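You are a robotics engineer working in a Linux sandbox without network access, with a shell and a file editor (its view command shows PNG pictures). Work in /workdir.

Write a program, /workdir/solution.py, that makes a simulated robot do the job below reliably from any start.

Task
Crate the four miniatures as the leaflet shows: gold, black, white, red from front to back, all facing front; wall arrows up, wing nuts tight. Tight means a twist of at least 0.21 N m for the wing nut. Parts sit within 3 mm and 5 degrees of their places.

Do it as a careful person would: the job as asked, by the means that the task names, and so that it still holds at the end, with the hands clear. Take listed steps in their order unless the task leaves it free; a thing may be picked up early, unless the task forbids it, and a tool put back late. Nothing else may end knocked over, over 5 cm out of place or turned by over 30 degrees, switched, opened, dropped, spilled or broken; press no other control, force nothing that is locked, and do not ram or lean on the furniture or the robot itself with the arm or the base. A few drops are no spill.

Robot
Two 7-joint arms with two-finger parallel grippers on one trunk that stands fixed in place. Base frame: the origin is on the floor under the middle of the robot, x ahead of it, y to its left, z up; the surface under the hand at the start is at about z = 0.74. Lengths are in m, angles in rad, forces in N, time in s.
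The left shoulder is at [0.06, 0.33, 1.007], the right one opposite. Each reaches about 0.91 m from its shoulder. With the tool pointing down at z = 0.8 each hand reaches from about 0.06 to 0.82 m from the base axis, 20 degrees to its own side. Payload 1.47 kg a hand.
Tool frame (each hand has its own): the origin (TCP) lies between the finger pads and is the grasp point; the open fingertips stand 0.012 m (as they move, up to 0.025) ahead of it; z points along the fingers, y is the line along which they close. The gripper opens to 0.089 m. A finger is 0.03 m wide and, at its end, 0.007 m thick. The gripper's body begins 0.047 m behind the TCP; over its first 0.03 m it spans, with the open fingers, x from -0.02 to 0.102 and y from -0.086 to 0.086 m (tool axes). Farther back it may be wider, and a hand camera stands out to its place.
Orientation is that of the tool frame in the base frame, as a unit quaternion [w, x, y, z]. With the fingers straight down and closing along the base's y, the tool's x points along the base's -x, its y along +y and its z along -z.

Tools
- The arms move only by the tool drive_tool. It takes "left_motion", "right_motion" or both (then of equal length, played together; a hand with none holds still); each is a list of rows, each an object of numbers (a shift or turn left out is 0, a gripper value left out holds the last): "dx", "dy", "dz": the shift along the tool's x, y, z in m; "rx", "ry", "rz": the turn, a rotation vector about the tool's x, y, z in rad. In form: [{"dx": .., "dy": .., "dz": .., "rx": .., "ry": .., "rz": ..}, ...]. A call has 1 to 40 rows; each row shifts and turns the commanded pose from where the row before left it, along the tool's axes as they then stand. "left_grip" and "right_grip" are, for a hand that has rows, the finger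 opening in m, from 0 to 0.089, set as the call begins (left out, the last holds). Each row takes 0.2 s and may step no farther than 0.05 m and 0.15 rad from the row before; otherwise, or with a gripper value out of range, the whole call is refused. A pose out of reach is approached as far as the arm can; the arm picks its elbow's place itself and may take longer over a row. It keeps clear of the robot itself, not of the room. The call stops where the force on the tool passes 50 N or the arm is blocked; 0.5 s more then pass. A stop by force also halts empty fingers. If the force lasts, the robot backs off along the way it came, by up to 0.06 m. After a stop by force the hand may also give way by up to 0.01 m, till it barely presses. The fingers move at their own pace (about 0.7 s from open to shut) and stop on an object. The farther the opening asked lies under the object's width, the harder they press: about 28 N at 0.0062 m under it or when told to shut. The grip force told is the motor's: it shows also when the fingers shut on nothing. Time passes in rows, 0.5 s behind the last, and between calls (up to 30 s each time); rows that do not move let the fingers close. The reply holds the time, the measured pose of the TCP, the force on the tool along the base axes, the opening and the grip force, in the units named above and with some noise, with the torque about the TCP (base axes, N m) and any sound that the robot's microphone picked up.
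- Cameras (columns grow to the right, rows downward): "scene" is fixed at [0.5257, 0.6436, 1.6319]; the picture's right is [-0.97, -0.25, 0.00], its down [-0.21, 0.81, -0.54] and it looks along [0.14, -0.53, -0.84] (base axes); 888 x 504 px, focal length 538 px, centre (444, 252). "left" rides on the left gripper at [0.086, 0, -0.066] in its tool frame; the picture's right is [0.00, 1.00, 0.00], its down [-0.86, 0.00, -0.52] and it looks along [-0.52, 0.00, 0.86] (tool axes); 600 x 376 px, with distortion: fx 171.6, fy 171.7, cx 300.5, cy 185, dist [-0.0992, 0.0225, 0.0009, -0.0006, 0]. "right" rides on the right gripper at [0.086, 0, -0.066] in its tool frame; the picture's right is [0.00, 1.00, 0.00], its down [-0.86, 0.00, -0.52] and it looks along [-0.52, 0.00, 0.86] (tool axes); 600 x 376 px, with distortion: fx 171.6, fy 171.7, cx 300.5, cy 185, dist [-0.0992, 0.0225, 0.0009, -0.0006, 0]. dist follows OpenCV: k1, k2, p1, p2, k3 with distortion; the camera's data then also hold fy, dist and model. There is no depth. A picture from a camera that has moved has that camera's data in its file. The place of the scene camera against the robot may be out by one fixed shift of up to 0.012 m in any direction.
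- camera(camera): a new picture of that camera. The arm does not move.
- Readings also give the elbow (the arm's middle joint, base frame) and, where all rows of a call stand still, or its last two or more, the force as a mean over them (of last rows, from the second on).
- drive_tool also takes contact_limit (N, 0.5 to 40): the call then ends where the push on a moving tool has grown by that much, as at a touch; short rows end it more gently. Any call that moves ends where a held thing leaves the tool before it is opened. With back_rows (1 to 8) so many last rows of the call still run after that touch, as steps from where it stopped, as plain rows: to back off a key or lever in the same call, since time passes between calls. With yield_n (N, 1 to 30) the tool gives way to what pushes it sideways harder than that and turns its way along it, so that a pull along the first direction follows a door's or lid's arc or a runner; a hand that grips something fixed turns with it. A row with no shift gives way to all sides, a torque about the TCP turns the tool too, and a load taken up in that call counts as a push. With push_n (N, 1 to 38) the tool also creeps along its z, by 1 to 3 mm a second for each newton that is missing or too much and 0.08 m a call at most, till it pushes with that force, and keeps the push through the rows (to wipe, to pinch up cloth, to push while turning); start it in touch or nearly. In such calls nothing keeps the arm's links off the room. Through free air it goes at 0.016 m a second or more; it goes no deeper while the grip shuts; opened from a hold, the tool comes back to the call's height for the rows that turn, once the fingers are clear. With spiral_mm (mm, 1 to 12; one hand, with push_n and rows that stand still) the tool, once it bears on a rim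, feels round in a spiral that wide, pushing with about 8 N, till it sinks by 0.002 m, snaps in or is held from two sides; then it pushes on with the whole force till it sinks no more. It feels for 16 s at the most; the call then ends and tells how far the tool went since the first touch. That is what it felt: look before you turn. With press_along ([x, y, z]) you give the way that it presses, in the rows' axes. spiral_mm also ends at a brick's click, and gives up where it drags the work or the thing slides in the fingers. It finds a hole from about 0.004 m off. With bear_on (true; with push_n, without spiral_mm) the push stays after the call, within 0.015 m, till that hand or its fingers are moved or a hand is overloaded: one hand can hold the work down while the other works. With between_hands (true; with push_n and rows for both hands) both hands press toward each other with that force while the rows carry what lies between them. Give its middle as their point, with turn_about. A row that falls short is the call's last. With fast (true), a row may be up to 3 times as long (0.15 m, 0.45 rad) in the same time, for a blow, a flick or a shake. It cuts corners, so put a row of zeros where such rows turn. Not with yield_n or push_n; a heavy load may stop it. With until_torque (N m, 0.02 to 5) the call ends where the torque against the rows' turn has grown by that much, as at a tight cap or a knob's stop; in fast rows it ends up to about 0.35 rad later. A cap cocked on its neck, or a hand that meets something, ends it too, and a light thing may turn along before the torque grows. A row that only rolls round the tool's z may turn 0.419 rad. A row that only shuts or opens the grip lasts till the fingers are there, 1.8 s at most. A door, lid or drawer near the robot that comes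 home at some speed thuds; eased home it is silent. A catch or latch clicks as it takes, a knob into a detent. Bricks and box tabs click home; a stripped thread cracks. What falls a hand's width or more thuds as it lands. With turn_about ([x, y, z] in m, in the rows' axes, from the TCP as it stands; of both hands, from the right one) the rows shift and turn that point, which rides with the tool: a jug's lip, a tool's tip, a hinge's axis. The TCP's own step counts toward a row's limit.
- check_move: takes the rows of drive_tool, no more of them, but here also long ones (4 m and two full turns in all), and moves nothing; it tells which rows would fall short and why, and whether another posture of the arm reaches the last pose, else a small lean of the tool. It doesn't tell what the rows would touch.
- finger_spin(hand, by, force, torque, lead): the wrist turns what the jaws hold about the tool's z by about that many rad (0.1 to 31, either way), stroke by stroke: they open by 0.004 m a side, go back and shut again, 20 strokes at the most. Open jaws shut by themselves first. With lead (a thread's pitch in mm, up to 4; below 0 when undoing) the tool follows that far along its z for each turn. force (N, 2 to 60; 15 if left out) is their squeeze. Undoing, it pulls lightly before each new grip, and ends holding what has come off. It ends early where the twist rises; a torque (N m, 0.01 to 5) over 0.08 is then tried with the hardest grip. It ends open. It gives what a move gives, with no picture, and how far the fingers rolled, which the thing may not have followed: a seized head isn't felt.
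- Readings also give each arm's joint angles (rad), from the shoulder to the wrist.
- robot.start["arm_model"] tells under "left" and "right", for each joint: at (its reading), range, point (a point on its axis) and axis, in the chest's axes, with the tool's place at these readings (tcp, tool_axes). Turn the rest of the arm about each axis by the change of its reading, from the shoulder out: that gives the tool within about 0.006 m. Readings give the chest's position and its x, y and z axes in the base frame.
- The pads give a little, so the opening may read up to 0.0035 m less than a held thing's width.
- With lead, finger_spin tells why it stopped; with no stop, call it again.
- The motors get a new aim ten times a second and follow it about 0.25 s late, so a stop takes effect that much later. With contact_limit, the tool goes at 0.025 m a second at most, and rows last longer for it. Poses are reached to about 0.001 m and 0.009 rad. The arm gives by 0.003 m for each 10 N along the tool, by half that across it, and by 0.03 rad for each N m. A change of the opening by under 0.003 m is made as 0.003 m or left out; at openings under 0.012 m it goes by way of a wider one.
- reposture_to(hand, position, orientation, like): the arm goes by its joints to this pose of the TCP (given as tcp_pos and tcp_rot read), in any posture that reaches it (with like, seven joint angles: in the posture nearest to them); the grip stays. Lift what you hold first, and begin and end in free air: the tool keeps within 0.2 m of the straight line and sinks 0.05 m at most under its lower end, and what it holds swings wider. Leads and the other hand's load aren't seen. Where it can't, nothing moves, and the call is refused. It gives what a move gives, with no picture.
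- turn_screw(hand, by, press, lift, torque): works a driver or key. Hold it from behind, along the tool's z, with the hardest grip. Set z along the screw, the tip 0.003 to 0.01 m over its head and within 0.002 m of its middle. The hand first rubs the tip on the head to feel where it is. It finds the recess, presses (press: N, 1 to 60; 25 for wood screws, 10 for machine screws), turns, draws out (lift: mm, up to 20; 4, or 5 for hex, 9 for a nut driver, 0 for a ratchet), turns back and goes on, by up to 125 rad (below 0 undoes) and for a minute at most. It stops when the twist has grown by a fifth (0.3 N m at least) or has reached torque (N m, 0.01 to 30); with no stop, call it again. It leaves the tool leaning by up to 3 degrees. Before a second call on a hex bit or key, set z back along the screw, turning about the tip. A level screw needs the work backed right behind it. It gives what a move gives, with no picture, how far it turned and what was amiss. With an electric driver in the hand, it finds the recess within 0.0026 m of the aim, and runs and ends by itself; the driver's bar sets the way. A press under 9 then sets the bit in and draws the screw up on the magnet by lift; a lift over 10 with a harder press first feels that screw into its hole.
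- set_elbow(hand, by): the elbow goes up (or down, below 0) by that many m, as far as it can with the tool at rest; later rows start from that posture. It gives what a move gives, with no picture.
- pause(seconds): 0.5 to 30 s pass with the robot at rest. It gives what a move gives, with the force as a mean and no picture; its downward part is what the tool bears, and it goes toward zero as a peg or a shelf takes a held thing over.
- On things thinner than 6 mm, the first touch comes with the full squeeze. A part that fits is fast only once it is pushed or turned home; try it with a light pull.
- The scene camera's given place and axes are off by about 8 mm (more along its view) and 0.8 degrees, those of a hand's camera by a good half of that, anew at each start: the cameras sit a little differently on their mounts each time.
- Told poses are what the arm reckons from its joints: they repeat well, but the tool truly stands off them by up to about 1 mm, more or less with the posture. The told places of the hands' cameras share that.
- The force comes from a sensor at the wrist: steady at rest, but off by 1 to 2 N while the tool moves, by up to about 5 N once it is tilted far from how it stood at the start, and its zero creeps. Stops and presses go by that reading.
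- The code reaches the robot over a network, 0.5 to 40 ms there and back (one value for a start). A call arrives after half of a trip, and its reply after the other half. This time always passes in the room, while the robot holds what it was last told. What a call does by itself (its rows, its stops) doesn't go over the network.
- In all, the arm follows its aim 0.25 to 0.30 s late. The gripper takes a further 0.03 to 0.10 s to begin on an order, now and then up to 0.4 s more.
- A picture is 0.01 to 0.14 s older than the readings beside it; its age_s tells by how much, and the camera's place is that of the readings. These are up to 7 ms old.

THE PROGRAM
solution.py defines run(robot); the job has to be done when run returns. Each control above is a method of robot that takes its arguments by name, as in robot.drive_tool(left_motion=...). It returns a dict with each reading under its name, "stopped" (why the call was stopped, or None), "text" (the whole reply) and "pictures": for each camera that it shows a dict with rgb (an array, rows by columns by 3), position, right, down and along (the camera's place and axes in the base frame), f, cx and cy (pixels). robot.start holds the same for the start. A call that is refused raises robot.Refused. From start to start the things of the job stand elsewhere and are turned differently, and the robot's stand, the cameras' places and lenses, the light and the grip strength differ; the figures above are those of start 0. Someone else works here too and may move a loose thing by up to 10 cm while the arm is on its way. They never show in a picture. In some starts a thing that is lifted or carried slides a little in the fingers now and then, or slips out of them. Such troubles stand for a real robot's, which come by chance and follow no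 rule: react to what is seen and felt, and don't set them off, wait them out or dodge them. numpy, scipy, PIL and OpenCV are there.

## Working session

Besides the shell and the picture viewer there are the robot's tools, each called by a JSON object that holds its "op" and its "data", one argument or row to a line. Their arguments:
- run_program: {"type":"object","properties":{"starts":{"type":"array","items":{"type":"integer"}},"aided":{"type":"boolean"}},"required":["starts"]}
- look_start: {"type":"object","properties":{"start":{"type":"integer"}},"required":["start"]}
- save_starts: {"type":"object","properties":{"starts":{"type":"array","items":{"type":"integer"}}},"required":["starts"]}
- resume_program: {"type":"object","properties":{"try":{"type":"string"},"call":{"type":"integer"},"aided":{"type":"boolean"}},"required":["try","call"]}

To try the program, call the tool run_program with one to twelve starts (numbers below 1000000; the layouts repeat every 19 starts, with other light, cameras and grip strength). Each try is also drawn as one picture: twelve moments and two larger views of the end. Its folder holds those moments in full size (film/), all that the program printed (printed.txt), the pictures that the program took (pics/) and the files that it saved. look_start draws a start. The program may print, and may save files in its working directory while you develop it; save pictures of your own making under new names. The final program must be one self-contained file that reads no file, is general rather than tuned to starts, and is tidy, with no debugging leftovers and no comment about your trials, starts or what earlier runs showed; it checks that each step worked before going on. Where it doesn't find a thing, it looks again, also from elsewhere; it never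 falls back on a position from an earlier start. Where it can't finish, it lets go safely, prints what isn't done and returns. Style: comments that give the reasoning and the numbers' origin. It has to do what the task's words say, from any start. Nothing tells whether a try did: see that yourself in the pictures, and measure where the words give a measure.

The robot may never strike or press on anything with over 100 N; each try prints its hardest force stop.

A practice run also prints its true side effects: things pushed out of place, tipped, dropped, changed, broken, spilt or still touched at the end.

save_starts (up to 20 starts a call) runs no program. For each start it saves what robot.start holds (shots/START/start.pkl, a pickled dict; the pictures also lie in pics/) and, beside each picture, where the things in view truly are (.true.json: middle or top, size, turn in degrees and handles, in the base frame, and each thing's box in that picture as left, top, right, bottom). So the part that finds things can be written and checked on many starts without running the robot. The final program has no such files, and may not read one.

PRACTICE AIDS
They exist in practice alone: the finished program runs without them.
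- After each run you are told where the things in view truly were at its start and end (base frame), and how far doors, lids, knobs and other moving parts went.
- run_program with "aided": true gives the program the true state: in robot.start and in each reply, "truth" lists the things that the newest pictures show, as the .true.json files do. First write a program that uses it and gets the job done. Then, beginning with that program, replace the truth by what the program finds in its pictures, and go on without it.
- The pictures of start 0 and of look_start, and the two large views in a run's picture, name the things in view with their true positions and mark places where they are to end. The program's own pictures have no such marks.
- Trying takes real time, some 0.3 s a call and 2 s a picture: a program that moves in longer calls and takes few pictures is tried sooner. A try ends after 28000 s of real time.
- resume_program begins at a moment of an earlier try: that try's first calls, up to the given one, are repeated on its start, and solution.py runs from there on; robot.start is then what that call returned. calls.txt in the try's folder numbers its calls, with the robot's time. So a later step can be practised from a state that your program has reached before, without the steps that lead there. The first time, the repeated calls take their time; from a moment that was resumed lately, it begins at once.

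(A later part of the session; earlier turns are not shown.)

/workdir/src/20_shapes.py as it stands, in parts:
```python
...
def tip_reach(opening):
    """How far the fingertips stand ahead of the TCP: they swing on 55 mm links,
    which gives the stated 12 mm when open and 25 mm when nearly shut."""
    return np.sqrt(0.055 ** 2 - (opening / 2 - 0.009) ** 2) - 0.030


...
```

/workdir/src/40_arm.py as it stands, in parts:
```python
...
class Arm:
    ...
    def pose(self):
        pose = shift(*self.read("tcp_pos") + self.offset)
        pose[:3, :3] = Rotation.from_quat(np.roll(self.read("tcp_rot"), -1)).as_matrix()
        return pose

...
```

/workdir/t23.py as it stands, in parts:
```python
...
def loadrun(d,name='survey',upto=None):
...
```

```bash
cd /workdir; cat src/50_find.py src/55_locate.py
```

```text
# ------------------------------------------------------------------ finding things

# A colour is told by three logarithms against the mat's colour in the same camera, which takes
# out light and colour cast: green, red over green, blue over green.  Middle and spread of each:
COLOURS = {
    "mat": ((-0.05, 0.0, 0.0), (0.35, 0.05, 0.05)),
    "bench": ((-0.05, 0.43, -0.24), (0.25, 0.06, 0.06)),
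    "wood": ((0.38, 0.34, -0.17), (0.22, 0.06, 0.06)),
    "black comb": ((-0.6, 0.21, 0.18), (0.3, 0.06, 0.06)),
    "blue comb": ((0.15, -0.19, 0.42), (0.45, 0.08, 0.09)),
    "batten": ((-0.4, 0.46, -0.03), (0.3, 0.08, 0.08)),
    "paper": ((0.7, 0.22, 0.08), (0.25, 0.06, 0.08)),
    "gold": ((0.2, 0.45, -0.8), (0.5, 0.12, 0.25)),
    "red": ((-0.4, 1.0, 0.09), (0.5, 0.3, 0.1)),
}


def features(view):
    red, green, blue = np.log((cv2.GaussianBlur(view.rgb, (0, 0), 0.7) + 3) / np.float32(view.mount.colour + 3)).transpose(2, 0, 1)
    return np.array([green, red - green, blue - green])


def likeness(view, *names):
    """For each pixel, how likely it has one of these colours rather than another."""
    if view.likely is None:
        seen = features(view).transpose(1, 2, 0)
        scores = {name: np.exp(-0.5 * (((seen - np.float32(middle)) / np.float32(spread)) ** 2).sum(-1))
                  for name, (middle, spread) in COLOURS.items()}
        total = sum(scores.values()) + 0.003        # the rest is "none of them"
        view.likely = {name: score / total for name, score in scores.items()}
    return sum(view.likely[name] for name in names)


class Chart:
    """A level grid, in which several pictures are laid over each other.
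    What the known things or the fingers cover is left out."""

    def __init__(self, frame, xs, ys, cell, views, known=()):
        self.frame, self.cell, self.views = frame, cell, views
        self.xs, self.ys = np.arange(*xs, cell), np.arange(*ys, cell)
        self.grid = np.stack(np.meshgrid(self.xs, self.ys, [0.0], indexing="ij"), -1)[:, :, 0]
        self.bare = [np.float32(~view.covered(known)) for view in views]

    def draw(self, layers, height):
        """The mean of each view's layers at that height, near views counting most, and where any shows it."""
        total, weights = 0.0, 1e-9
        for view, bare in zip(self.views, self.bare):
            points = apply(inverse(view.camera) @ self.frame @ shift(z=height), self.grid)
            pixels = view.project(points)
            weight = view.inside(pixels) * view.colours(pixels, bare) / np.linalg.norm(points, axis=-1) ** 3
            total = total + weight * np.array([view.colours(pixels, np.float32(a)) for a in layers(view)])
            weights = weights + weight
        return *np.float32(total / weights), np.float32(weights > 1)

    def oddness(self, height):
        """How far each cell's colour is from its surroundings (0 to 1), and where it is shown.
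        The board's rim and the wood's grain run along the chart's axes, so a median along
        one of them keeps these and loses only small things.  Shade counts little."""
        *layers, shown = self.draw(features, height)
        layers, distances = np.array(layers), []
        for axis in (1, 2):
            index = np.arange(layers.shape[axis])
            copies = [layers.take(index + round(k * 0.009 / self.cell), axis, mode="clip") for k in range(-4, 5)]
            change = layers - np.median(copies, axis=0)
            change[0] *= np.where(change[0] < 0, 0.3, 1)
            distances.append(((change.T / (0.4, 0.07, 0.07)).T ** 2).sum(0))
        distance = np.min(distances, axis=0)
        return np.float32(distance / (distance + 1)), shown

    def mean(self, values, shown, kernel, doubt=0.15):
        """The values' mean under the kernel; it shrinks where little of the kernel is shown."""
        kernel = np.float32(kernel / kernel.sum())
        total, count = (cv2.filter2D(a, -1, kernel, borderType=cv2.BORDER_CONSTANT) for a in (values * shown, shown))
        return total / (count * (1 - doubt) + doubt)

    def rectangles(self, inner, outer, shown, size, yaws, allowed, count, border=8 * MM):
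        """The best places, as (score, pose), for a rectangle that is inner within and outer round it."""
        half = int((np.hypot(*size) / 2 + 1.5 * border) / self.cell) + 2
        x, y = np.mgrid[-half:half + 1, -half:half + 1] * self.cell
        scores = []
        for yaw in yaws:
            outside = np.maximum(np.abs(x * np.cos(yaw) + y * np.sin(yaw)) - size[0] / 2,
                                 np.abs(y * np.cos(yaw) - x * np.sin(yaw)) - size[1] / 2)
            scores.append(self.mean(inner, shown, outside < 0)
                          * self.mean(outer, shown, (outside > self.cell) & (outside < self.cell + border)))
        best, yaws, found = np.max(scores, axis=0) * allowed, yaws[np.argmax(scores, axis=0)], []
        for _ in range(count):
            row, column = np.unravel_index(best.argmax(), best.shape)
            place = flat(self.xs[row], self.ys[column], 0, yaws[row, column])
            found.append((best[row, column], self.frame @ place))
            best[(np.abs(apply(inverse(place), self.grid)[..., :2]) < 0.8 * np.array(size)).all(-1)] = 0
        return found


def find_board(views, height):
    """The green mat with wood round it, somewhere ahead where both arms can work.  Colour cast moves
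    red over green by less than the 0.4 that lies between the two, so this needs no reference colour."""
    def layers(view):
        redness = np.log((view.rgb[..., 0] + 3) / (view.rgb[..., 1] + 3))
        return redness < 0.06, redness > 0.15

    chart = Chart(shift(z=height), (0.05, 1.0), (-0.8, 0.8), 5 * MM, views)
    (score, place), = chart.rectangles(*chart.draw(layers, 0), 2 * MM * np.array(MAT), np.arange(-20, 21, 2) * DEG,
                                       np.abs(chart.ys) < 0.25, 1, 20 * MM)
    # Parts cover about half of the mat, so the board scores 0.35 to 0.5.
    return place if score > 0.25 else None


def mat_colour(views, board):
    spots = apply(board.pose, [(x * MM, y * MM, 0) for x in range(-150, 150, 10) for y in range(-410, 410, 10)])
    seen = np.vstack([v.colours(p)[v.inside(p)] for v in views for p in [v.pixels(spots)]])
    return np.median(seen[(seen[:, 1] > 0.96 * seen[:, 0]) & (seen[:, 1] > seen[:, 2]) & (seen[:, 1] > 30)], axis=0)


GROUND = ("mat", "bench", "wood")
PAINT = {"black comb": ("black comb",), "blue comb": ("blue comb",), "batten": ("batten",),
         "lid": ("wood",), "crate": ("wood",), "wall": ("wood",)}
# The rolls about its length in which each kind of part can come to rest, in degrees.
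# At 119 a nut leans forward on both wing tips and on the upper rim of its body.
RESTS = {"black comb": (0, 90, -90, 180), "blue comb": (0, 90, -90, 180), "batten": (0, 90),
         "lid": (0,), "crate": (0,), "nut": (0, 90, 119, 180)}


def resting(kind, roll):
    """A part's pose over the middle of the spot on which it rests, and its size as it lies."""
    rolled = turn(x=roll * DEG)
    corners = apply(rolled, SHAPES[kind].corners)
    low, high = corners.min(0), corners.max(0)
    return shift(*-(low + high)[:2] / 2, -low[2]) @ rolled, high - low


def nut_roll(pose):
    """The rest that is nearest to a nut's pose."""
    return min(RESTS["nut"], key=lambda roll: abs(roll * DEG - np.arccos(pose[2, 2].clip(-1, 1))))


def rockings(pose):
    """Lying flat, a nut rocks on its round body, mostly till a wing touches at 18 degrees."""
    return [pose @ turn(z=rock * DEG) for rock in ((0, 18, -18) if nut_roll(pose) == 90 else (0,))]


def nearest_views(views, point, count=3):
    showing = [v for v in views if v.inside(v.pixels(point), 25) and not v.covered([])[tuple(np.int32(v.pixels(point))[::-1])]]
    return sorted(showing, key=lambda v: np.linalg.norm(v.camera[:3, 3] - point))[:count]


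def agreement(thing, views, things):
    """How much of a part's outline has its colour, less what has it just outside."""
    inside, outside = [], []
    for view in views:
        body, bare = view.outline(thing), ~view.covered([t for t in things if t is not thing and t.kind != "board"])
        like = 1 - likeness(view, *GROUND) if thing.kind == "nut" else likeness(view, *PAINT[thing.kind])
        inside.append(like[body & bare])
        outside.append(like[view.outline(thing, grow=4) & ~view.outline(thing, grow=1) & bare])
    inside, outside = np.concatenate(inside), np.concatenate(outside)
    return inside.sum() / (len(inside) + 20) - outside.sum() / (len(outside) + 20)


def overhangs(thing, board):
    corners = apply(inverse(board.pose) @ thing.pose, thing.shape.corners)
    return (np.abs(corners[:, :2]) / MM - MAT).max() > BOARD_RIM


def rests_plainly(thing, board):
    """Whether a part stands or lies on the board or over its edge, in a way in which its kind does by itself."""
    pose = inverse(board.pose) @ thing.pose
    tilts = np.abs(pose[2, 1:3]) if len(RESTS.get(thing.kind, ())) > 1 else pose[2, 2]
    # A rack's play allows 4.5 degrees.  A narrow part's roll is measured within 10, and may be 20 over the board's edge.
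    allowed = 6 if thing.kind not in RESTS else 25 if overhangs(thing, board) else 14
    return apply(pose, thing.shape.corners)[:, 2].min() < 3 * MM and np.max(tilts) > np.cos(allowed * DEG) and abs(pose[2, 0]) < 0.09


def slack_at_rest(thing, askew=False):
    """How far a fit may move a part that lies about.  On the board it lies level;
    over the board's edge it may be askew: rolled, or lying lower."""
    if thing.kind not in RESTS:     # in a rack it is held across, leans a little, and can slide along
        return np.array((0.01, 0.001, 0.0007, 0.01, 0.003, 0.005))
    sunk, rolled = (0.004, 0.1) if askew else (0.0007, 0.005)
    upright = np.abs(thing.pose[2, :3]) > 0.7
    return np.r_[np.where(upright, sunk, 0.004), np.where(upright, 0.05, [rolled, rolled / 3, rolled / 3])]


def bed(thing, board):
    """A fit leaves a part up to 1 mm in or over the board; this lays it level on it.
    A nut's body lies on the board or on the bench; if it has rocked onto a wing, level jaws still take it."""
    if thing.kind == "nut":
        pose = inverse(board.pose) @ thing.pose
        (x, y, _), body = apply(pose, [(0, 0, 9 * MM), (0, 0, NUT_BODY / 2 * MM)])
        ground = -BOARD_THICK * MM * ((np.abs(body[:2]) / MM - MAT).max() > BOARD_RIM)
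        roll = nut_roll(pose)
        rest = turn(z=np.arctan2(pose[0, 2], -pose[1, 2]) if roll % 180 else yaw_of(pose)) @ resting("nut", roll)[0]
        thing.pose = board.pose @ shift(*(x, y) - apply(rest, (0, 0, 9 * MM))[:2], ground) @ rest
    elif not overhangs(thing, board):
        up = thing.pose[:3, :3].T @ board.pose[:3, 2]
        pose = thing.pose @ about_middle(thing, turn(*np.cross(np.round(up), up)))
        thing.pose = shift(z=-apply(inverse(board.pose) @ pose, thing.shape.corners)[:, 2].min()) @ pose


def settle(kind, place, views, board, things):
    """Tries each way in which a part may lie at this place.  Returns the best as (score, thing)."""
    tries, odds = [], []
    for roll, spin in itertools.product(RESTS[kind], (0, 90) if kind in ("lid", "crate") else (0,)):
        thing = Thing(kind, place @ turn(z=spin * DEG) @ resting(kind, roll)[0])
        tries.append(thing)
        if overhangs(thing, board) and kind not in ("lid", "crate"):
            # With one side on the bench, 9 mm lower, it is rolled by about 20 degrees.
            tries += [Thing(kind, place @ shift(z=-6 * MM) @ resting(kind, roll + 18 * side)[0]) for side in SIDES]
        odds += [0.85 if roll else 1.0] * (len(tries) - len(odds))      # in doubt, it is right side up
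    scores = [fit(views, [t], {t: slack_at_rest(t, overhangs(t, board))}, things, (7, 4, 2))[0][0]
              * agreement(t, views, things) * odd for t, odd in zip(tries, odds)]
    return max(scores), tries[np.argmax(scores)]


def search(kind, chart, board, things, allowed, count):
    """The likeliest parts of a kind in a chart, best first.  The colour gives places;
    the model's edges then tell the exact pose, and which side is up."""
    height = {"lid": LID_THICK, "crate": FLOOR}.get(kind, SHAPES[kind].bounds[1, 2] / MM * 0.7) * MM
    inner, shown = chart.draw(lambda view: [likeness(view, *PAINT[kind])], height)
    places = chart.rectangles(inner, 1 - inner, shown, resting(kind, 0)[1][:2], np.arange(0, 180, 5) * DEG,
                              allowed, count + 1)
    found = []
    for score, place in places:
        if score > 0.15 and len(found) < count:
            # True parts score 0.3 to 0.85, patches of like colour up to 0.2.
            score, thing = settle(kind, place, nearest_views(chart.views, place[:3, 3], 4), board, things)
            found += [thing] * int(score > 0.25)
    return found


def settle_nut(place, views, board, things):
    """The nut near a place, as (score, thing).  It is bright metal that mirrors the mat, so it is told
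    by being unlike its surroundings: each way it may lie is drawn as each camera would see it on the
    ground, and the best matches are fitted by their edges."""
    x, y, _ = apply(inverse(board.pose), place[:3, 3])
    outside = max(abs(x) / MM - MAT[0], abs(y) / MM - MAT[1]) - BOARD_RIM
    ground = board.pose @ shift(x, y, -np.clip(outside / 2, 0, BOARD_THICK) * MM)
    maps = []
    for view in views:
        odd, shown = Chart(ground, (-0.05, 0.0505), (-0.05, 0.0505), MM, [view], things).oddness(0)
        maps.append((odd - 0.45) * shown)

    def match(pose):
        """The score for each shift by up to 12 mm."""
        total = 0
        for view, odd in zip(views, maps):
            eye, mask = apply(inverse(ground), view.camera[:3, 3]), np.zeros((77, 77), np.uint8)
            for solid in SHAPES["nut"].solids:
                rays = apply(pose, solid.corners) - eye
                cells = (eye - rays * eye[2] / rays[:, 2:])[:, 1::-1] / MM + 38
                cv2.fillConvexPoly(mask, cv2.convexHull(np.int32(cells * 16)), 1, shift=4)
            total = total + cv2.matchTemplate(odd, np.float32(mask), cv2.TM_CCORR)
        return total / len(views)

    tries = []
    for roll in RESTS["nut"]:
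        poses = [turn(z=yaw * DEG) @ resting("nut", roll)[0] for yaw in range(0, 360 if roll % 180 else 180, 15)]
        scores, guesses = np.array([match(pose) for pose in poses]), {}
        # Its shadow may draw the best match aside, so those close to the given place are tried as well.
        for reach in (12, 3):
            window = scores[:, 12 - reach:13 + reach, 12 - reach:13 + reach]
            for k in np.argsort(-window.max((1, 2)))[:2]:
                x, y = np.subtract(np.unravel_index(window[k].argmax(), window[k].shape), reach)
                guesses[k, x, y] = shift(x * MM, y * MM) @ poses[k]
        for pose in itertools.chain(*map(rockings, guesses.values())):
            nut = Thing("nut", ground @ pose)
            slack = slack_at_rest(nut, overhangs(nut, board)) * [0.5, 0.5, 0.5, 3, 3, 3]
< truncated lines 269-271 >
...ut: slack}, things, (3, 2, 2))
            # A nut shows about 150 edge points to each camera, and covers about 100 mm2 of odd colour.
            cover = match(inverse(ground) @ nut.pose)[12, 12]
            tries.append(((support * min(count / 150, 1)) ** 2 * max(cover / 100, 0) ** 0.25, nut))
    return max(tries, key=lambda t: t[0])


def search_nuts(chart, board, things, allowed, count):
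    odd, shown = chart.oddness(4 * MM)
    cells = apply(chart.frame @ shift(z=6 * MM), chart.grid).reshape(-1, 3)
    bare = np.all([t.shape.clearance(apply(inverse(t.pose), cells), 0.01) > 5 * MM for t in things], axis=0).reshape(odd.shape)
    found = []
    for score, place in chart.rectangles(odd, 1 - odd, shown * bare, (0.02, 0.02), np.zeros(1), allowed & bare, count + 5):
        views = nearest_views(chart.views, place[:3, 3])
        if score > 0.25 and views and all(gap(place, nut.pose)[0] > 0.018 for _, nut in found):
            found.append(settle_nut(place, views, board, things + [nut for score, nut in found if score > 0.2]))
    return sorted(found, key=lambda f: -f[0])


def bench_edges(views, board):
    """Where the bench ends in front of the board and on its right, there at the room's wall (board's frame)."""
    chart = Chart(board.pose, (-0.4, 0.15), (-0.9, 0.4), 4 * MM, views)
    wood, shown = chart.draw(lambda view: [likeness(view, "bench", "wood")], -BOARD_THICK * MM)
    edges = []
    for axis, (places, across) in enumerate(((chart.xs, chart.ys), (chart.ys, chart.xs))):
        beside = np.abs(across) < MAT[1 - axis] * MM
        seen, wooden = (a.compress(beside, 1 - axis).sum(1 - axis) for a in (shown, wood * shown))
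        ended = (wooden < 0.25 * seen) & (places < -(MAT[axis] + BOARD_RIM + 20) * MM)
        edges.append(places[ended].max(initial=places[0]))
    return edges


def face_features(thing, view, things, spots, normal):
    """The colour features at spots (mm) on a part's face; NaN where the picture doesn't show them."""
    pose = view.to_camera(thing)
    points = apply(pose, np.reshape(spots, (-1, 3)) * MM)
    pixels = view.project(points)
    # At a glancing angle the face would be only a few pixels deep.
    facing = -points @ pose[:3, :3] @ normal / (points ** 2).sum(1) > 1.2
    shown = facing & view.inside(pixels) & ~view.hidden(points, [t for t in things if t is not thing])
    return np.where(shown[:, None], view.colours(pixels, features(view).transpose(1, 2, 0)), np.nan)


def face_colour(thing, views, things, xs, ys, zs, normal):
    """The median colour features of a patch (mm) on a part's face, or None if no picture shows it."""
    spots = list(itertools.product(xs, ys, zs))
    seen = np.vstack([face_features(thing, view, things, spots, normal) for view in views] + [np.zeros((0, 3))])
    return np.nanmedian(seen, axis=0) if np.isfinite(seen[:, 0]).sum() >= len(spots) / 2 else None


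def name_frames(frames, views, things):
    """Gives the miniatures their colours by rank, as the black one's sheen makes it look grey:
    gold has the least blue, red the most red, and black is the darker of the rest."""
    seen = {frame: face_colour(frame, nearest_views(views, frame.middle, 4), things,
                               range(-55, 56, 10), (-2, 0, 2), (FRAME_HEIGHT,), (0, 0, 1)) for frame in frames}
    if any(colour is None for colour in seen.values()):
        return False
    for name, feature, pick in (("gold", 2, min), ("red", 1, max), ("black", 0, min), ("white", 0, max)):
        frame = pick(seen, key=lambda frame: seen[frame][feature])
        frame.colour = name
        del seen[frame]
    return True


def frame_evidence(frame, views, things):
    """How well the pictures bear out that a miniature is this way round.  Each landscape has a sun 63 mm up, which
    outshines the sky round it by 0.12 to 0.6.  The back is plain, where sky and hills differ in hue by over 0.15."""
    halo = [(0, 0, 0)] + [(10 * np.cos(a), 0, 10 * np.sin(a)) for a in np.arange(8) * np.pi / 4]
    spots, sun = np.array(list(itertools.product(range(-40, 41, 2), (-2,), (61, 63, 65))))[:, None] + halo, 0.0
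    for view in views:
        light = (face_features(frame, view, things, spots, (0, -1, 0)) @ (1, 1 / 3, 1 / 3)).reshape(len(spots), -1)
        sun = np.nanmax(np.r_[sun, light[:, 0] - light[:, 1:].max(1)])
    plain = []
    for y in (-2, 6.6):
        low, high = (face_colour(frame, views, things, range(-40, 41, 10), (y,), zs, (0, np.sign(y), 0))
                     for zs in ((26, 30, 34), (56, 60, 64)))
        plain.append(0 if low is None or high is None else np.clip(0.12 - np.linalg.norm((low - high)[1:]), -0.05, 0.05))
    return plain[1] - plain[0] + sun * (sun > 0.1 and plain[0] < 0.03)


def wall_evidence(wall, views, things):
    """How well the pictures bear out that a wall is this way up.  On both faces the arrows stand on a red bar
    35 mm over the lower edge; the same spot under the upper edge is bare, and less red by about 0.3."""
    patches = [[face_colour(wall, views, things, (-4, 0, 4), (2.5 * side,), zs, (0, side, 0))
                for zs in ((34, 35, 36), (76, 77, 78))] for side in SIDES]
    return sum(low[1] - high[1] for low, high in patches if low is not None and high is not None)


def rack_places(kind, board):
    y = FRAME_RACK_Y if kind == "miniature" else WALL_RACK_Y
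    return [board.pose @ flat(x * MM, y * MM, 0, -np.pi / 2) for x in RACK_X]


# ------------------------------------------------------------------ finding a part that has fallen

class Sketch:
    """The straight edges in a picture that no known thing accounts for."""

    def __init__(self, view, things):
        self.view, self.eye = view, view.camera[:3, 3]
        red, green, blue = np.log(cv2.resize(view.rgb, None, fx=2, fy=2) + 20).transpose(2, 0, 1)
        layers = (100 * (green - 3), 128 + 200 * (red - green), 128 + 200 * (blue - green))
        found = [cv2.createLineSegmentDetector(scale=0.5).detect(np.uint8(a.clip(0, 255)))[0] for a in layers]
        ends = np.vstack([f.reshape(-1, 2, 2) for f in found if f is not None] + [np.zeros((0, 2, 2))]) / 2 - 0.25
        known = self.drawing([view.project(apply(view.to_camera(t), t.shape.points[k, None] + [[-2 * MM], [2 * MM]] * t.shape.along[k, None]))
                              for t in things for k in [view.edge_points(t, things)]], 1)
        known[view.covered([])] = -1
        ends = ends[np.linalg.norm(ends[:, 1] - ends[:, 0], axis=1) > 7]
        samples = np.linspace(ends[:, 0], ends[:, 1], 8, axis=1)
        ends = ends[self.shows(known, samples, (ends[:, 1] - ends[:, 0])[:, None]).mean(1) < 0.6]
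        self.marks = self.drawing([ends], 3)
        ends = ends[np.argsort(-np.linalg.norm(ends[:, 1] - ends[:, 0], axis=1))[:400]]
        flat_ends = cv2.undistortPoints(((ends - view.centre) / view.focal).reshape(-1, 1, 2), np.eye(3), view.lens)
        self.rays = np.c_[flat_ends[:, 0], np.ones(2 * len(ends))].reshape(-1, 2, 3) @ view.camera[:3, :3].T

    @staticmethod
    def sector(directions):
        return np.int32(np.arctan2(directions[..., 1], directions[..., 0]) % np.pi * 16 / np.pi) % 16

    def drawing(self, groups, width):
        """A picture of lines in which each bit of a pixel stands for one of 16 directions."""
        ends, marks = np.vstack(groups), np.zeros(self.view.rgb.shape[:2], np.int32)
        sectors = self.sector(ends[:, 1] - ends[:, 0])
        for sector in range(16):
            layer = np.zeros(marks.shape, np.uint8)
            cv2.polylines(layer, np.int32(ends[(sectors - sector + 1) % 16 < 3] * 16), False, 1, width + 1, shift=4)
            marks |= np.int32(layer) << sector
        return marks

    def shows(self, marks, pixels, directions):
        columns, rows = np.moveaxis(np.int32(pixels + 0.5).clip(0, np.array(marks.shape[::-1]) - 1), -1, 0)
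        return (marks[rows, columns] >> self.sector(directions) & 1) * self.view.inside(pixels, 0)

    def supports(self, starts, ends):
        """For edges in the base frame, the share of their length that lies on a line of the sketch."""
        pixels = self.view.pixels(np.linspace(starts, ends, 7, axis=-2))
        return self.shows(self.marks, (pixels[..., 1:, :] + pixels[..., :-1, :]) / 2, np.diff(pixels, axis=-2)).mean(-1)


def stray_edges(sketches, low, high, count=150):
    """Edges in space, within a box, that several sketches show.  Each line of one picture is cut with the planes
    that the lines of another span with its eye; of these cuts, the one that all pictures agree on best is kept."""
    edges, scores = [], []
    for sketch in sketches:
        planes = [(unit(np.cross(s.rays[:, 0], s.rays[:, 1])), s.eye) for s in sketches if s is not sketch]
        normals, away = np.vstack([n for n, _ in planes]), np.concatenate([n @ (eye - sketch.eye) for n, eye in planes])
        for rays in sketch.rays:
            cuts = sketch.eye + (away[:, None] / (normals @ rays.T + 1e-12))[..., None] * rays
            lengths = np.linalg.norm(cuts[:, 1] - cuts[:, 0], axis=1)
            # Planes that meet at under 9 degrees leave the depth open.
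            good = (((cuts > low) & (cuts < high)).all((1, 2)) & (lengths > 0.02) & (lengths < 0.19)
                    & (np.abs(normals @ unit(np.cross(*rays))) < np.cos(9 * DEG)))
            if good.any():
                support = sum(s.supports(cuts[good, 0], cuts[good, 1]) for s in sketches)
                edges.append(cuts[good][support.argmax()])
                scores.append((support.max() - 1.8) * lengths[good][support.argmax()] ** 0.5)
    found = []
    for k in np.argsort(scores)[::-1]:
        if scores[k] > 0 and all(min(np.abs(edges[k] - e).max(), np.abs(edges[k] - e[::-1]).max()) > 4 * MM for e in found):
            found.append(edges[k])
    return found[:count]


def bulk(kind):
    """The middle and size of the block that makes up most of a part."""
    low, high = (SHAPES[kind].low[0], SHAPES[kind].high[0]) if kind == "lid" else SHAPES[kind].bounds
    return (low + high) / 2, high - low


def blocks_along(edge, size):
    """Poses of a block's middle such that one of its long edges starts at an end of this edge."""
    poses, rolls = [], np.arange(0, 360, 5)[:, None] * DEG
    for (start, end), axis, side in itertools.product((edge, edge[::-1]), range(3), SIDES):
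        if size[axis] > max(0.08, np.linalg.norm(end - start) - 0.01):
            along = unit(end - start)
            level = unit(np.cross(along, (0.01, 0.01, 1)))
            across = np.cos(rolls) * level + np.sin(rolls) * np.cross(along, level)
            axes = np.roll(np.stack([along + 0 * across, across, np.cross(along, across)], -1), axis, -1)
            pose = np.tile(np.eye(4), (len(rolls), 1, 1))
            pose[:, :3, :3], pose[:, :3, 3] = axes, start + axes @ (size / 2 * np.roll((1, 1, side), axis))
            poses.append(pose)
    return poses


def block_scores(poses, size, sketches):
    """The length of each block's visible edges that the sketches show."""
    scores = np.zeros(len(poses))
    for sketch in sketches:
        eye = np.einsum("nk,nkj->nj", sketch.eye - poses[:, :3, 3], poses[:, :3, :3])
        for axis, signs in itertools.product(range(3), CORNERS):
            if size[axis] > 0.02:
                middle = np.roll((0, *signs), axis) * size / 2
                shown = (eye * np.sign(middle) > size / 2).any(1)
                ends = [poses[shown, :3, :3] @ (middle + side * size * np.eye(3)[axis] / 2) + poses[shown, :3, 3] for side in SIDES]
                scores[shown] += size[axis] * sketch.supports(*ends) ** 2
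    return scores


def likenesses(kind, pose):
    """The poses in which a part fills nearly the same block as it does in this one."""
    middle, size = bulk(kind)
    turns = [t for t in Rotation.create_group("O") if np.abs(np.abs(t.apply(size)) - size).max() < 7 * MM]
    return [pose @ shift(*middle) @ turn(*t.as_rotvec()) @ shift(*-middle) for t in turns]


def orient(plate, views, things):
    """Gives a miniature or a wall that one of its likenesses which the pictures bear out best.
    Returns how well they do; in doubt it stays as it was, but right way up."""
    before, scores = plate.pose, []
    poses = likenesses(plate.kind, before)
    for plate.pose in poses:
        evidence = (frame_evidence if plate.kind == "miniature" else wall_evidence)(plate, views, things)
        scores.append(evidence + 0.02 * plate.pose[2, 2] - 0.002 * gap(before, plate.pose)[1])
    plate.pose = poses[np.argmax(scores)]
    note('   orient', plate.kind, plate.colour, np.round(scores, 2), 'turned' * int(gap(before, plate.pose)[1] > 1))
    return max(scores)


TUMBLED = (0.005, 0.005, 0.005, 0.06, 0.06, 0.06)


def locate(kind, views, things, near, guesses=()):
    """The pose of a part that lies in any way within 0.25 m of a point, or None.  Each stray edge is taken for
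    one of its own, the part is turned about that edge, and the best matches are fitted along with the guesses."""
    sketches, (middle, size) = [Sketch(view, things) for view in views], bulk(kind)
    ground = min(t.extent[0][2] for t in things) - 4 * MM
    edges = stray_edges(sketches, np.r_[near[:2] - 0.25, ground], np.r_[near[:2] + 0.25, ground + 0.33])
    poses = np.vstack([p for edge in edges for p in blocks_along(edge, size)] + [np.zeros((0, 4, 4))])
    poses = poses[poses[:, 2, 3] - np.abs(poses[:, 2, :3]) @ size / 2 > ground]
    scores, bare = block_scores(poses, size, sketches), [~view.covered([t for t in things if t.kind != "board"]) for view in views]

    def judge(pose, reaches):
        part = Thing(kind, pose)
        (support, count), = fit(views, [part], {part: TUMBLED}, things, reaches)
        sunk = max(0, -min(t.distance(apply(part.pose, part.shape.skin)) for t in things) - 3 * MM)
        # Gaps between other things can have the right outline, but show the mat; a painted hill covers under 0.4.
        shown = np.concatenate([likeness(view, "mat")[view.outline(part) & free] for view, free in zip(views, bare)])
        return support * count / (count + 100) - 20 * sunk - max(shown.sum() / (len(shown) + 50) - 0.4, 0), part

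    tries = [judge(pose, (8, 5, 3, 2)) for pose in guesses]
    for _ in range(min(len(poses), 12)):
        best = poses[scores.argmax()]
        tries.append(judge(best @ shift(*-middle), (6, 3, 2)))
        note('     try %.2f %.2f' % (scores.max(), tries[-1][0]), tries[-1][1].middle * 1000, tries[-1][1].pose[2, :3])
        alike = np.abs(np.abs(best[:3, :3].T @ poses[:, :3, :3]) @ size - size).max(1) < 0.02
        scores[alike & (np.linalg.norm(poses[:, :3, 3] - best[:3, 3], axis=1) < 0.012)] = 0
    tries = [judge(pose, (4, 3, 2)) for _, part in sorted(tries, key=lambda t: -t[0])[:2] for pose in likenesses(kind, part.pose)]
    score, part = max(tries, key=lambda t: t[0], default=(0, None))
    note('   located %.2f' % score, part and (part.middle * 1000, part.pose[2, :3]))
    return part.pose if score > 0.45 else None
```

```bash
cd /workdir; cat sh.sh w.sh rs.sh; cat src/x_dev.py; cat t23.py; cat t17.py
```

```text
#!/bin/bash
# sh.sh RUN REGEX [n] [width]
grep -v " try " runs/$1/log.txt | grep -E "$2" | sed 's/cpu *[0-9.]*//; s/array//g; s/np.float64//g; s/  */ /g; s/stopped in row/STOP/; s/: the force on.*//; s/\[ /[/g' | cut -c1-${4:-150} | head -${3:-40}
#!/bin/bash
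# w.sh RUN T0 T1 [width] [exclude]
grep -v " try " runs/$1/log.txt | sed 's/cpu *[0-9.]*//; s/array//g; s/np.float64//g; s/  */ /g; s/stopped in row/STOP/; s/: the force on.*//; s/\[ /[/g; s/the commanded.*//' | awk -v a=$2 -v b=$3 '$1>=a && $1<=b' | grep -vE "${5:-ODD|SAVE}" | cut -c1-${4:-140}
#!/bin/bash
# rs.sh RUN STEP STOP: builds the resume program and prints the call number
echo "$1 $2 $3" > resume.txt; ./build.sh src/x19.py; t=$(grep "SAVE $2\$" runs/$1/log.txt | awk '{print $1}'); awk -v t=$t '$2<=t+0.01{n=$1} END{print "call",n,"t",t}' runs/$1/calls.txt

# ---- dev only
import pickle,time,os,traceback
np.set_printoptions(precision=2,suppress=True,linewidth=200)
_T0=time.process_time(); _CELL=[None]; VIEWS=[]
def note(*a):
    if a[0]=='CELL': _CELL[0]=a[1]; return
    if a[0]=='SAVE': save(_CELL[0],a[1])
    c=_CELL[0]; t=max(x.reply['time'] for x in c.arms) if c else 0
    with open('log.txt','a') as f: print('%6.1f cpu%5.1f'%(t,time.process_time()-_T0),*a,file=f)
_view=Arm.view
def _v(self,picture):
    v=_view(self,picture); v.n=len(VIEWS); c=_CELL[0]
    e=dict(tag='',h=self.hand,rgb=v.rgb.astype(np.uint8),tool=v.tool,focal=v.focal,centre=v.centre,lens=v.lens,opening=self.opening,time=self.reply['time'])
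    VIEWS.append(e); os.makedirs('views',exist_ok=True); pickle.dump(e,open('views/%03d.pkl'%v.n,'wb')); return v
Arm.view=_v
def state(c): return dict(things=[dict(kind=t.kind,pose=t.pose,hand=t.hand,colour=t.colour,seat=t.seat,vague=t.vague,stray=t.stray,lost=t.lost,tight=t.tight,step=None if t.step is None else [k for k,x in enumerate(LEAFLET) if x is t.step][0]) for t in c.things],mounts={a.hand:(a.mount.pose,a.mount.colour) for a in c.arms},edges=c.edges,offsets={a.hand:a.offset for a in c.arms},n=len(VIEWS))
def save(c,name): pickle.dump(state(c),open(name+'.pkl','wb'))
def restore(c,path):
    s=pickle.load(open(path,'rb')); c.things[:]=[]
    for d in s['things']:
        t=Thing(d['kind'],d['pose']); t.hand,t.colour,t.seat=d['hand'],d['colour'],d['seat']; t.vague=d.get('vague',t.vague); t.stray,t.lost,t.tight=[d.get(k,False) for k in('stray','lost','tight')]; t.step=None if t.seat is None else min((x for x in LEAFLET if x.kind==t.kind),key=lambda x:np.linalg.norm((x.seat-t.seat)[:3,3])); c.things.append(t)
    c.board,c.crate=[[t for t in c.things if t.kind==k][0] for k in('board','crate')]
    c.edges=s['edges']; c.room.furnish(c.board,*c.edges)
    for a in c.arms:
        a.mount.pose,a.mount.colour=s['mounts'][a.hand]; a.offset=s['offsets'][a.hand]; a.aim=a.pose
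        a.held=next((t for t in c.things if t.hand==a.hand),None)

_arrive=Arm.arrive
def _a(self,reply,goal):
    if reply['stopped'] and np.linalg.norm(reply[self.hand+'_contact_force'])>-1 and ('50 N' in reply['stopped'] or 'blocked' in reply['stopped']):
        note('HARD',self.hand,reply['stopped'][:150],reply[self.hand+'_tcp_pos'],[f.name for f in traceback.extract_stack()[-6:-1]])
    return _arrive(self,reply,goal)
Arm.arrive=_a
from dev import *
def loadrun(d,name='survey',upto=None):
    s=pickle.load(open(d+'/%s.pkl'%name,'rb')); M={h:Thing('mount',s['mounts'][h][0]) for h in s['mounts']}
    for h in M: M[h].colour=s['mounts'][h][1]
    T=[]
    for e in s['things']:
        t=Thing(e['kind'],e['pose']); t.hand,t.colour,t.seat=e['hand'],e['colour'],e['seat']; T.append(t)
    def view(n):
        e=pickle.load(open('%s/views/%03d.pkl'%(d,n),'rb')); v=mkview(e,M[e['h']]); v.n=n; return v
    return s,M,T,view
if __name__=='__main__':
  for d in sorted(glob.glob('runs/022_*')):
    s,M,T,view=loadrun(d); V=[view(n) for n in range(2,14)]
    B,C=[[t for t in T if t.kind==k][0] for k in('board','crate')]
    z0=B.pose[2,3]; out=[]
    for h in ('left','right'):
        W=[v for v in V if v.hand==h]; f0=W[0].focal.copy(); P=[t.pose for t in T]+[M[h].pose]; row=[]
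        for k in (0.99,1,1.01):
            for t,p in zip(T+[M[h]],P): t.pose=p
            for v in W: v.focal=f0*k
            sup=fit(W,[C,B]+[v.gripper for v in W],{C:LEVEL,B:LEVEL,M[h]:MOUNT_SLACK},T,(3,2,2))
            row+=['%.1f/%.1f %.3f'%(B.pose[2,3]*1e3-749,C.pose[2,3]*1e3-749,(sup[0][0]+sup[1][0])/2)]
        for t,p in zip(T+[M[h]],P): t.pose=p
        out.append(h[0]+' f%.1f '%f0[0]+' | '.join(row))
    print(d[-2:],'%.1f'%(z0*1e3-749),*out)
# show views of a run: python t17.py RUNDIR n[:x0,y0,x1,y1] ...
from dev import *
d=sys.argv[1]; ims=[]
for n in sys.argv[2:]:
    n,*b=n.split(':'); e=pickle.load(open('%s/views/%03d.pkl'%(d,int(n)),'rb')); im=bgr(e['rgb'])
    if b: x0,y0,x1,y1=map(int,b[0].split(',')); im=cv2.resize(im[y0:y1,x0:x1],None,fx=600/(x1-x0),fy=600/(x1-x0),interpolation=cv2.INTER_CUBIC)
    ims.append(im)
sheet(ims,2,'v/a.png',1,[a.split(':')[0] for a in sys.argv[2:]])
```

```bash
cd /workdir; ./w.sh 034_start95 1490 1600 170 | head -60; grep -n "" runs/034_start95/calls.txt | awk '$2>1545 && $2<1562' | cut -c1-260 | head -24
```

```text
1490.4 lifted [0.5 0.1 -0.2] 0.0029
1501.1 watch True [-0.08 -0.19 0.05]
1501.1 crate 0.68 1752 0 [-1.66 -1.4 -1.42 -1.54 3.67 4.56] views [162, 163]
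1501.1 nut 0.60 91 [-1.07 -0.03 1.72 -0.15 9.35 0.21]
1505.4 crate 0.66 1681 0 [0.35 0.64 -0.7 -0.18 5.56 -0.72] views [164, 165]
1505.4 nut 0.67 44 [-1.51 -0.05 -0.17 0.02 8.97 -0.09]
1513.4 stop [-0.65 0.21 8.51] [-0.6 0.1 0.8]
1513.4 lowered [-0.65 0.21 8.51] [-0.6 0.1 0.8] q3 0.00
1531.3 spiralled [-3. 4.4 -5.7] 2.8065910878253275 [-2.6 7.3 4.7]
1531.3 feel (0, 0)
1540.1 started [662.06 121.62 940.71] [-2.7 6.5 6.3] [0.21 0.01 0.02] 0.0032 None
1541.4 open [0.1 0.2 0.1]
1551.0 crate 0.70 985 0 [0.07 3.87 -0.57 1.83 2.56 9.84] views [166]
1555.5 fork blocked [0.9 -0.68 41.57] [0.6 0.2 1.1] 0
1559.0 fork blocked [-1.1 0.62 50.67] [0. 0.8 1.2] 0.5
1562.8 fork blocked [0.3 -0.58 50.07] [0.4 0.1 -0.2] -0.5
1566.8 fork blocked [-0.4 0.12 50.77] [0.3 0.8 1.2] 1.0
1570.9 fork blocked [0.4 0.72 50.67] [0.4 0.3 0.8] -1.0
1575.5 fork blocked [-0.7 -0.18 50.47] [0.3 0.5 1.6] 1.5
1575.5 TROUBLE the fingers don't go round the nut STOP 3 (left hand)
1581.7 crate 0.70 979 0 [-0.33 -0.27 -0.82 -0.15 1.65 0.42] views [167]
1586.2 fork blocked [0.6 -0.55 41.59] [0. 0.4 1.4] 0
1589.7 fork blocked [-0.5 0.65 50.79] [-0.2 0.4 1. ] 0.5
1593.5 fork blocked [-0.2 -0.05 48.79] [0.3 0.1 0. ] -0.5
1597.5 fork blocked [0.3 0.25 50.59] [0.1 0.4 1. ] 1.0
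809:809 1546.1 s drive_tool
810:810 1549.0 s reposture_to
811:811 1551.0 s drive_tool
812:812 1551.0 s camera
813:813 1552.5 s drive_tool
814:814 1554.0 s drive_tool
815:815 1555.5 s drive_tool
816:816 1556.7 s drive_tool
817:817 1558.0 s drive_tool
818:818 1559.0 s drive_tool
819:819 1560.2 s drive_tool
820:820 1561.7 s drive_tool
```

```bash
cd /workdir; ./w.sh 034_start97 640 760 170 | head -50
```

```text
 647.6 watch True [-0.14 -0.08 0.03]
 647.6 crate 0.72 1943 0 [-1.09 -0.22 -0.83 1.32 1.03 -0.79] views [77, 78]
 647.6 wall 0.79 145 [-0.46 -0.23 -0.63 -1.72 1.28 1.68]
 651.8 crate 0.74 1913 0 [0.46 -0.2 -0.75 1.76 0.39 -0.66] views [79, 80]
 651.8 wall 0.78 195 [-0.58 -0.35 -0.47 -1.8 3.73 4.06]
 663.2 lowered [0.37 0.18 -0.41] [0. -0.3 0.1] q3 0.06
 663.2 feel (0, 0)
 664.1 open [0.4 0.1 0.2]
 669.7 crate 0.73 1914 0 [-0.57 0.07 -0.61 0.68 2.34 -0.06] views [81, 82]
 669.7 wall 0.90 201 [-76.27 -0.35 21.25 3.37 -2.65 -1567.88]
 669.7 PLACED wall off 0.8 mm 0.3 deg [457.34 -14.86 825.57]
 669.7 MOVE wall None left cost 0.0 lean 0 open 0.019 0.019 8 10 from [436.43 335.53 804.78]
 683.1 confirm 0.44 102 [0.44 -0.1 -0.06 1.1 0.03 -2.03] views 83
 683.1 TROUBLE the wall is not where it should be None [0.0187, 0.0396]
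 697.7 crate 0.62 2246 -6 [0.67 -0.22 -0.29 -0.04 2.04 1.18] views [84, 85, 86, 87, 88]
 697.7 located 0.68 (([436.44, 335.3 , 803.93]), ([-0.01, -0. , -1. ]))
 697.7 SOUGHT wall [436.43 335.53 804.78] (([436.58, 335.67, 859.93]), ([-0.01, -0. , -1. ])) [84, 85, 86, 87, 88]
 697.7 orient wall None [-0.27 -0.27 0.26 0.26] 
 697.7 stray False
 697.7 MOVE wall None left cost 0.0 lean 0 open 0.019 0.019 8 10 from [436.44 335.3 803.93]
 717.0 confirm 0.43 102 [0.85 -0.14 -0.05 1.64 0.08 -0.79] views 89
 717.0 TROUBLE the wall is not where it should be None [0.0187, 0.0396]
 733.1 crate 0.60 2309 -6 [-0.3 0.07 0.12 -1.54 1.81 -0.64] views [90, 91, 92, 93, 94]
 733.1 located 0.70 (([436.73, 335.11, 804.22]), ([-0., -0., 1.]))
 733.1 SOUGHT wall [436.44 335.3 805.27] (([436.73, 334.85, 748.22]), ([-0., -0., 1.])) [90, 91, 92, 93, 94]
 733.1 orient wall None [-0.27 -0.27 0.26 0.27] 
 733.1 stray False
 733.1 MOVE wall None left cost 0.0 lean 0 open 0.019 0.019 8 10 from [436.73 335.11 804.22]
 753.7 confirm 0.43 102 [0.36 -0.33 -0.08 3.79 0.06 1.81] views 95
 753.7 TROUBLE the wall is not where it should be None [0.0187, 0.0396]
```

```bash
cd /workdir; python t17.py runs/034_start97 83 76; for r in runs/03[34]_start* runs/02[789]_start*; do grep -h "confirm" $r/log.txt; done | awk '{for(i=1;i<=NF;i++) if($i=="confirm") print $(i+1), $(i+2)}' | awk '{b=int($1*20)/20; h[b]++} END{for(k in h) print k,h[k]}' | sort -n | tr '\n' ';'
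```

```text
0.05 2;0.1 1;0.25 1;0.4 6;0.45 4;0.5 18;0.55 24;0.6 26;0.65 44;0.7 54;0.75 77;0.8 74;0.85 67;0.9 19;0.95 5;
```

View /workdir/v/a.png

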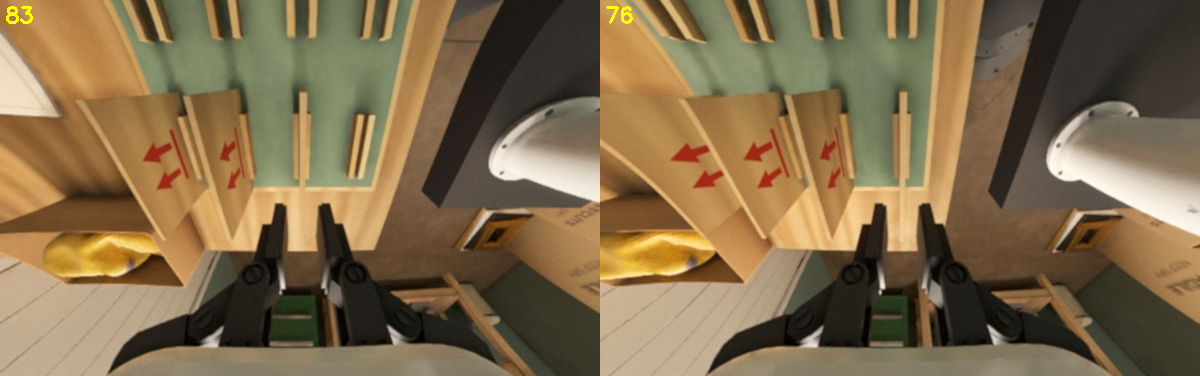

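```bash
cd /workdir; for r in runs/02[2-9]_start* runs/03[0-4]_start*; do [ -f $r/log.txt ] && awk -v r=${r#runs/} '/MOVE|ASIDE|RACK/{k=$4; if($3!~/^[A-Z]/)k=$4; for(i=1;i<=NF;i++) if($i~/^(MOVE|ASIDE|RACK)$/) k=$(i+1)} /confirm/{for(i=1;i<=NF;i++) if($i=="confirm"){s=$(i+1); c=$(i+2)}; if(s<0.52 && k!="nut") {printf "%s %s %s %s %s;", r,$1,k,s,c; p=1}} END{if(p)print ""}' $r/log.txt; done | cut -c1-330
```

```text
022_start48 112.5 black 0.15 326;
028_start77 274.9 batten 0.42 158;
028_start84 193.2 black 0.07 335;
028_start85 145.6 black 0.25 337;
028_start87 208.9 black 0.14 335;
028_start91 139.8 black 0.07 335;
034_start97 683.1 wall 0.44 102;034_start97 717.0 wall 0.43 102;034_start97 753.7 wall 0.43 102;034_start97 788.8 wall 0.45 102;034_start97 824.3 wall 0.42 102;034_start97 859.8 wall 0.48 102;
```

```bash
cd /workdir; grep -iE "nut|stud" runs/034_start95/printed.txt | head; ls runs/034_start95/; python t17.py runs/034_start95 165 166:200,120,400,300 167:200,120,400,300 164:200,120,400,300
```

```text
Stopped: the fingers don't go round the nut.  Not done: 2 x nut, 1 x nut to be tightened.
calls.txt
end.pkl
film
film.png
log.txt
pics
printed.txt
solution.py
step0.pkl
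step1.pkl
step10.pkl
step11.pkl
step12.pkl
step13.pkl
step14.pkl
step15.pkl
step2.pkl
step3.pkl
step4.pkl
step5.pkl
step6.pkl
step7.pkl
step8.pkl
step9.pkl
survey.pkl
views
```

View /workdir/v/a.png

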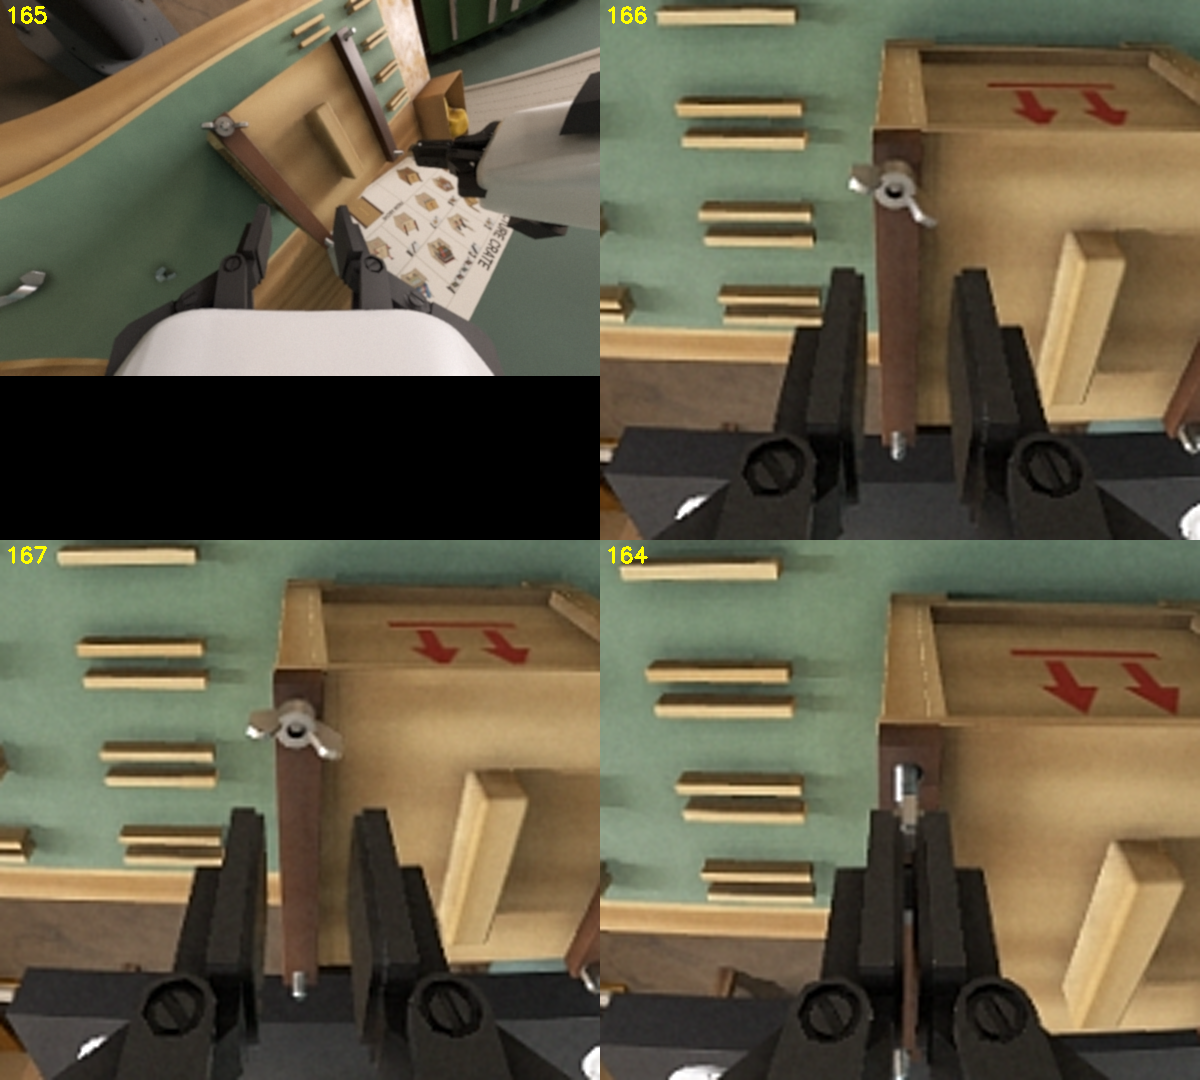

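```bash
cd /workdir; grep -E "TROUBLE" runs/034_start95/log.txt | tail -3 | cut -c1-330; grep -E "fork blocked" runs/0*/log.txt | awk -F: '{print $1}' | uniq -c; ./w.sh 034_start95 1586 1800 120 | grep -c blocked;  ./w.sh 034_start95 1597 1800 120 | grep blocked | awk '{printf "%s ", $6 ~ /\]/ ? $6 : $7}'; cat > t45.py <<'E'
from t23 import *
s,M,T,view=loadrun('runs/034_start95','end')
for n in (164,166,167):
    v=view(n); print(n, v.tool[:3,3]*1e3, v.tool[:3,2])
for t in T:
    if t.kind in('nut','crate','batten'): print(t.kind,t.pose[:3,3]*1e3, None if t.seat is None else t.seat[:3,3]*1e3)
print(tip_reach(0.019))
E
python t45.py
```

```text
1668.3 cpu110.5 TROUBLE the fingers don't go round the nut stopped in row 3 (left hand): the force on the tool changed by as much as was asked; the commanded pose now lies on the row's line, as far along as the tool got [0.0189, 0.0454]
1699.3 cpu110.8 TROUBLE the fingers don't go round the nut stopped in row 3 (left hand): the force on the tool changed by as much as was asked; the commanded pose now lies on the row's line, as far along as the tool got [0.0189, 0.0454]
1730.5 cpu111.0 TROUBLE the fingers don't go round the nut stopped in row 3 (left hand): the force on the tool changed by as much as was asked; the commanded pose now lies on the row's line, as far along as the tool got [0.0189, 0.0454]
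     26 runs/021_start3/log.txt
      2 runs/023_start56/log.txt
     36 runs/028_start81/log.txt
     36 runs/034_start95/log.txt
30
50.59] 50.39] 50.59] 48.73] 50.63] 40.13] 50.53] 49.83] 50.43] ] ] ] ] ] ] 50.28] 50.88] 40.98] 50.58] 49.38] 50.78] 50.65] 50.75] 39.75] 50.55] 48.75] 50.85] 164 [663.66 117.72 956.41] [-0.01  0.   -1.  ]
166 [ 664.18  118.37 1000.06] [-0. -0. -1.]
167 [663.9  118.6  999.54] [-0. -0. -1.]
crate [582.62  40.02 747.96] None
batten [581.21 119.7  888.27] [  0.71  79.58 140.38]
batten [584.16 -40.26 887.4 ] [ -0.57 -80.4  139.38]
nut [503.88 -42.63 899.02] [-80.89 -80.66 151.  ]
nut [657.49 127.59 898.89] [ 77.17  85.43 151.  ]
nut [ 599.33 -253.78  755.71] None
nut [ 505.39 -317.89  755.71] None
0.02499772722576816
```

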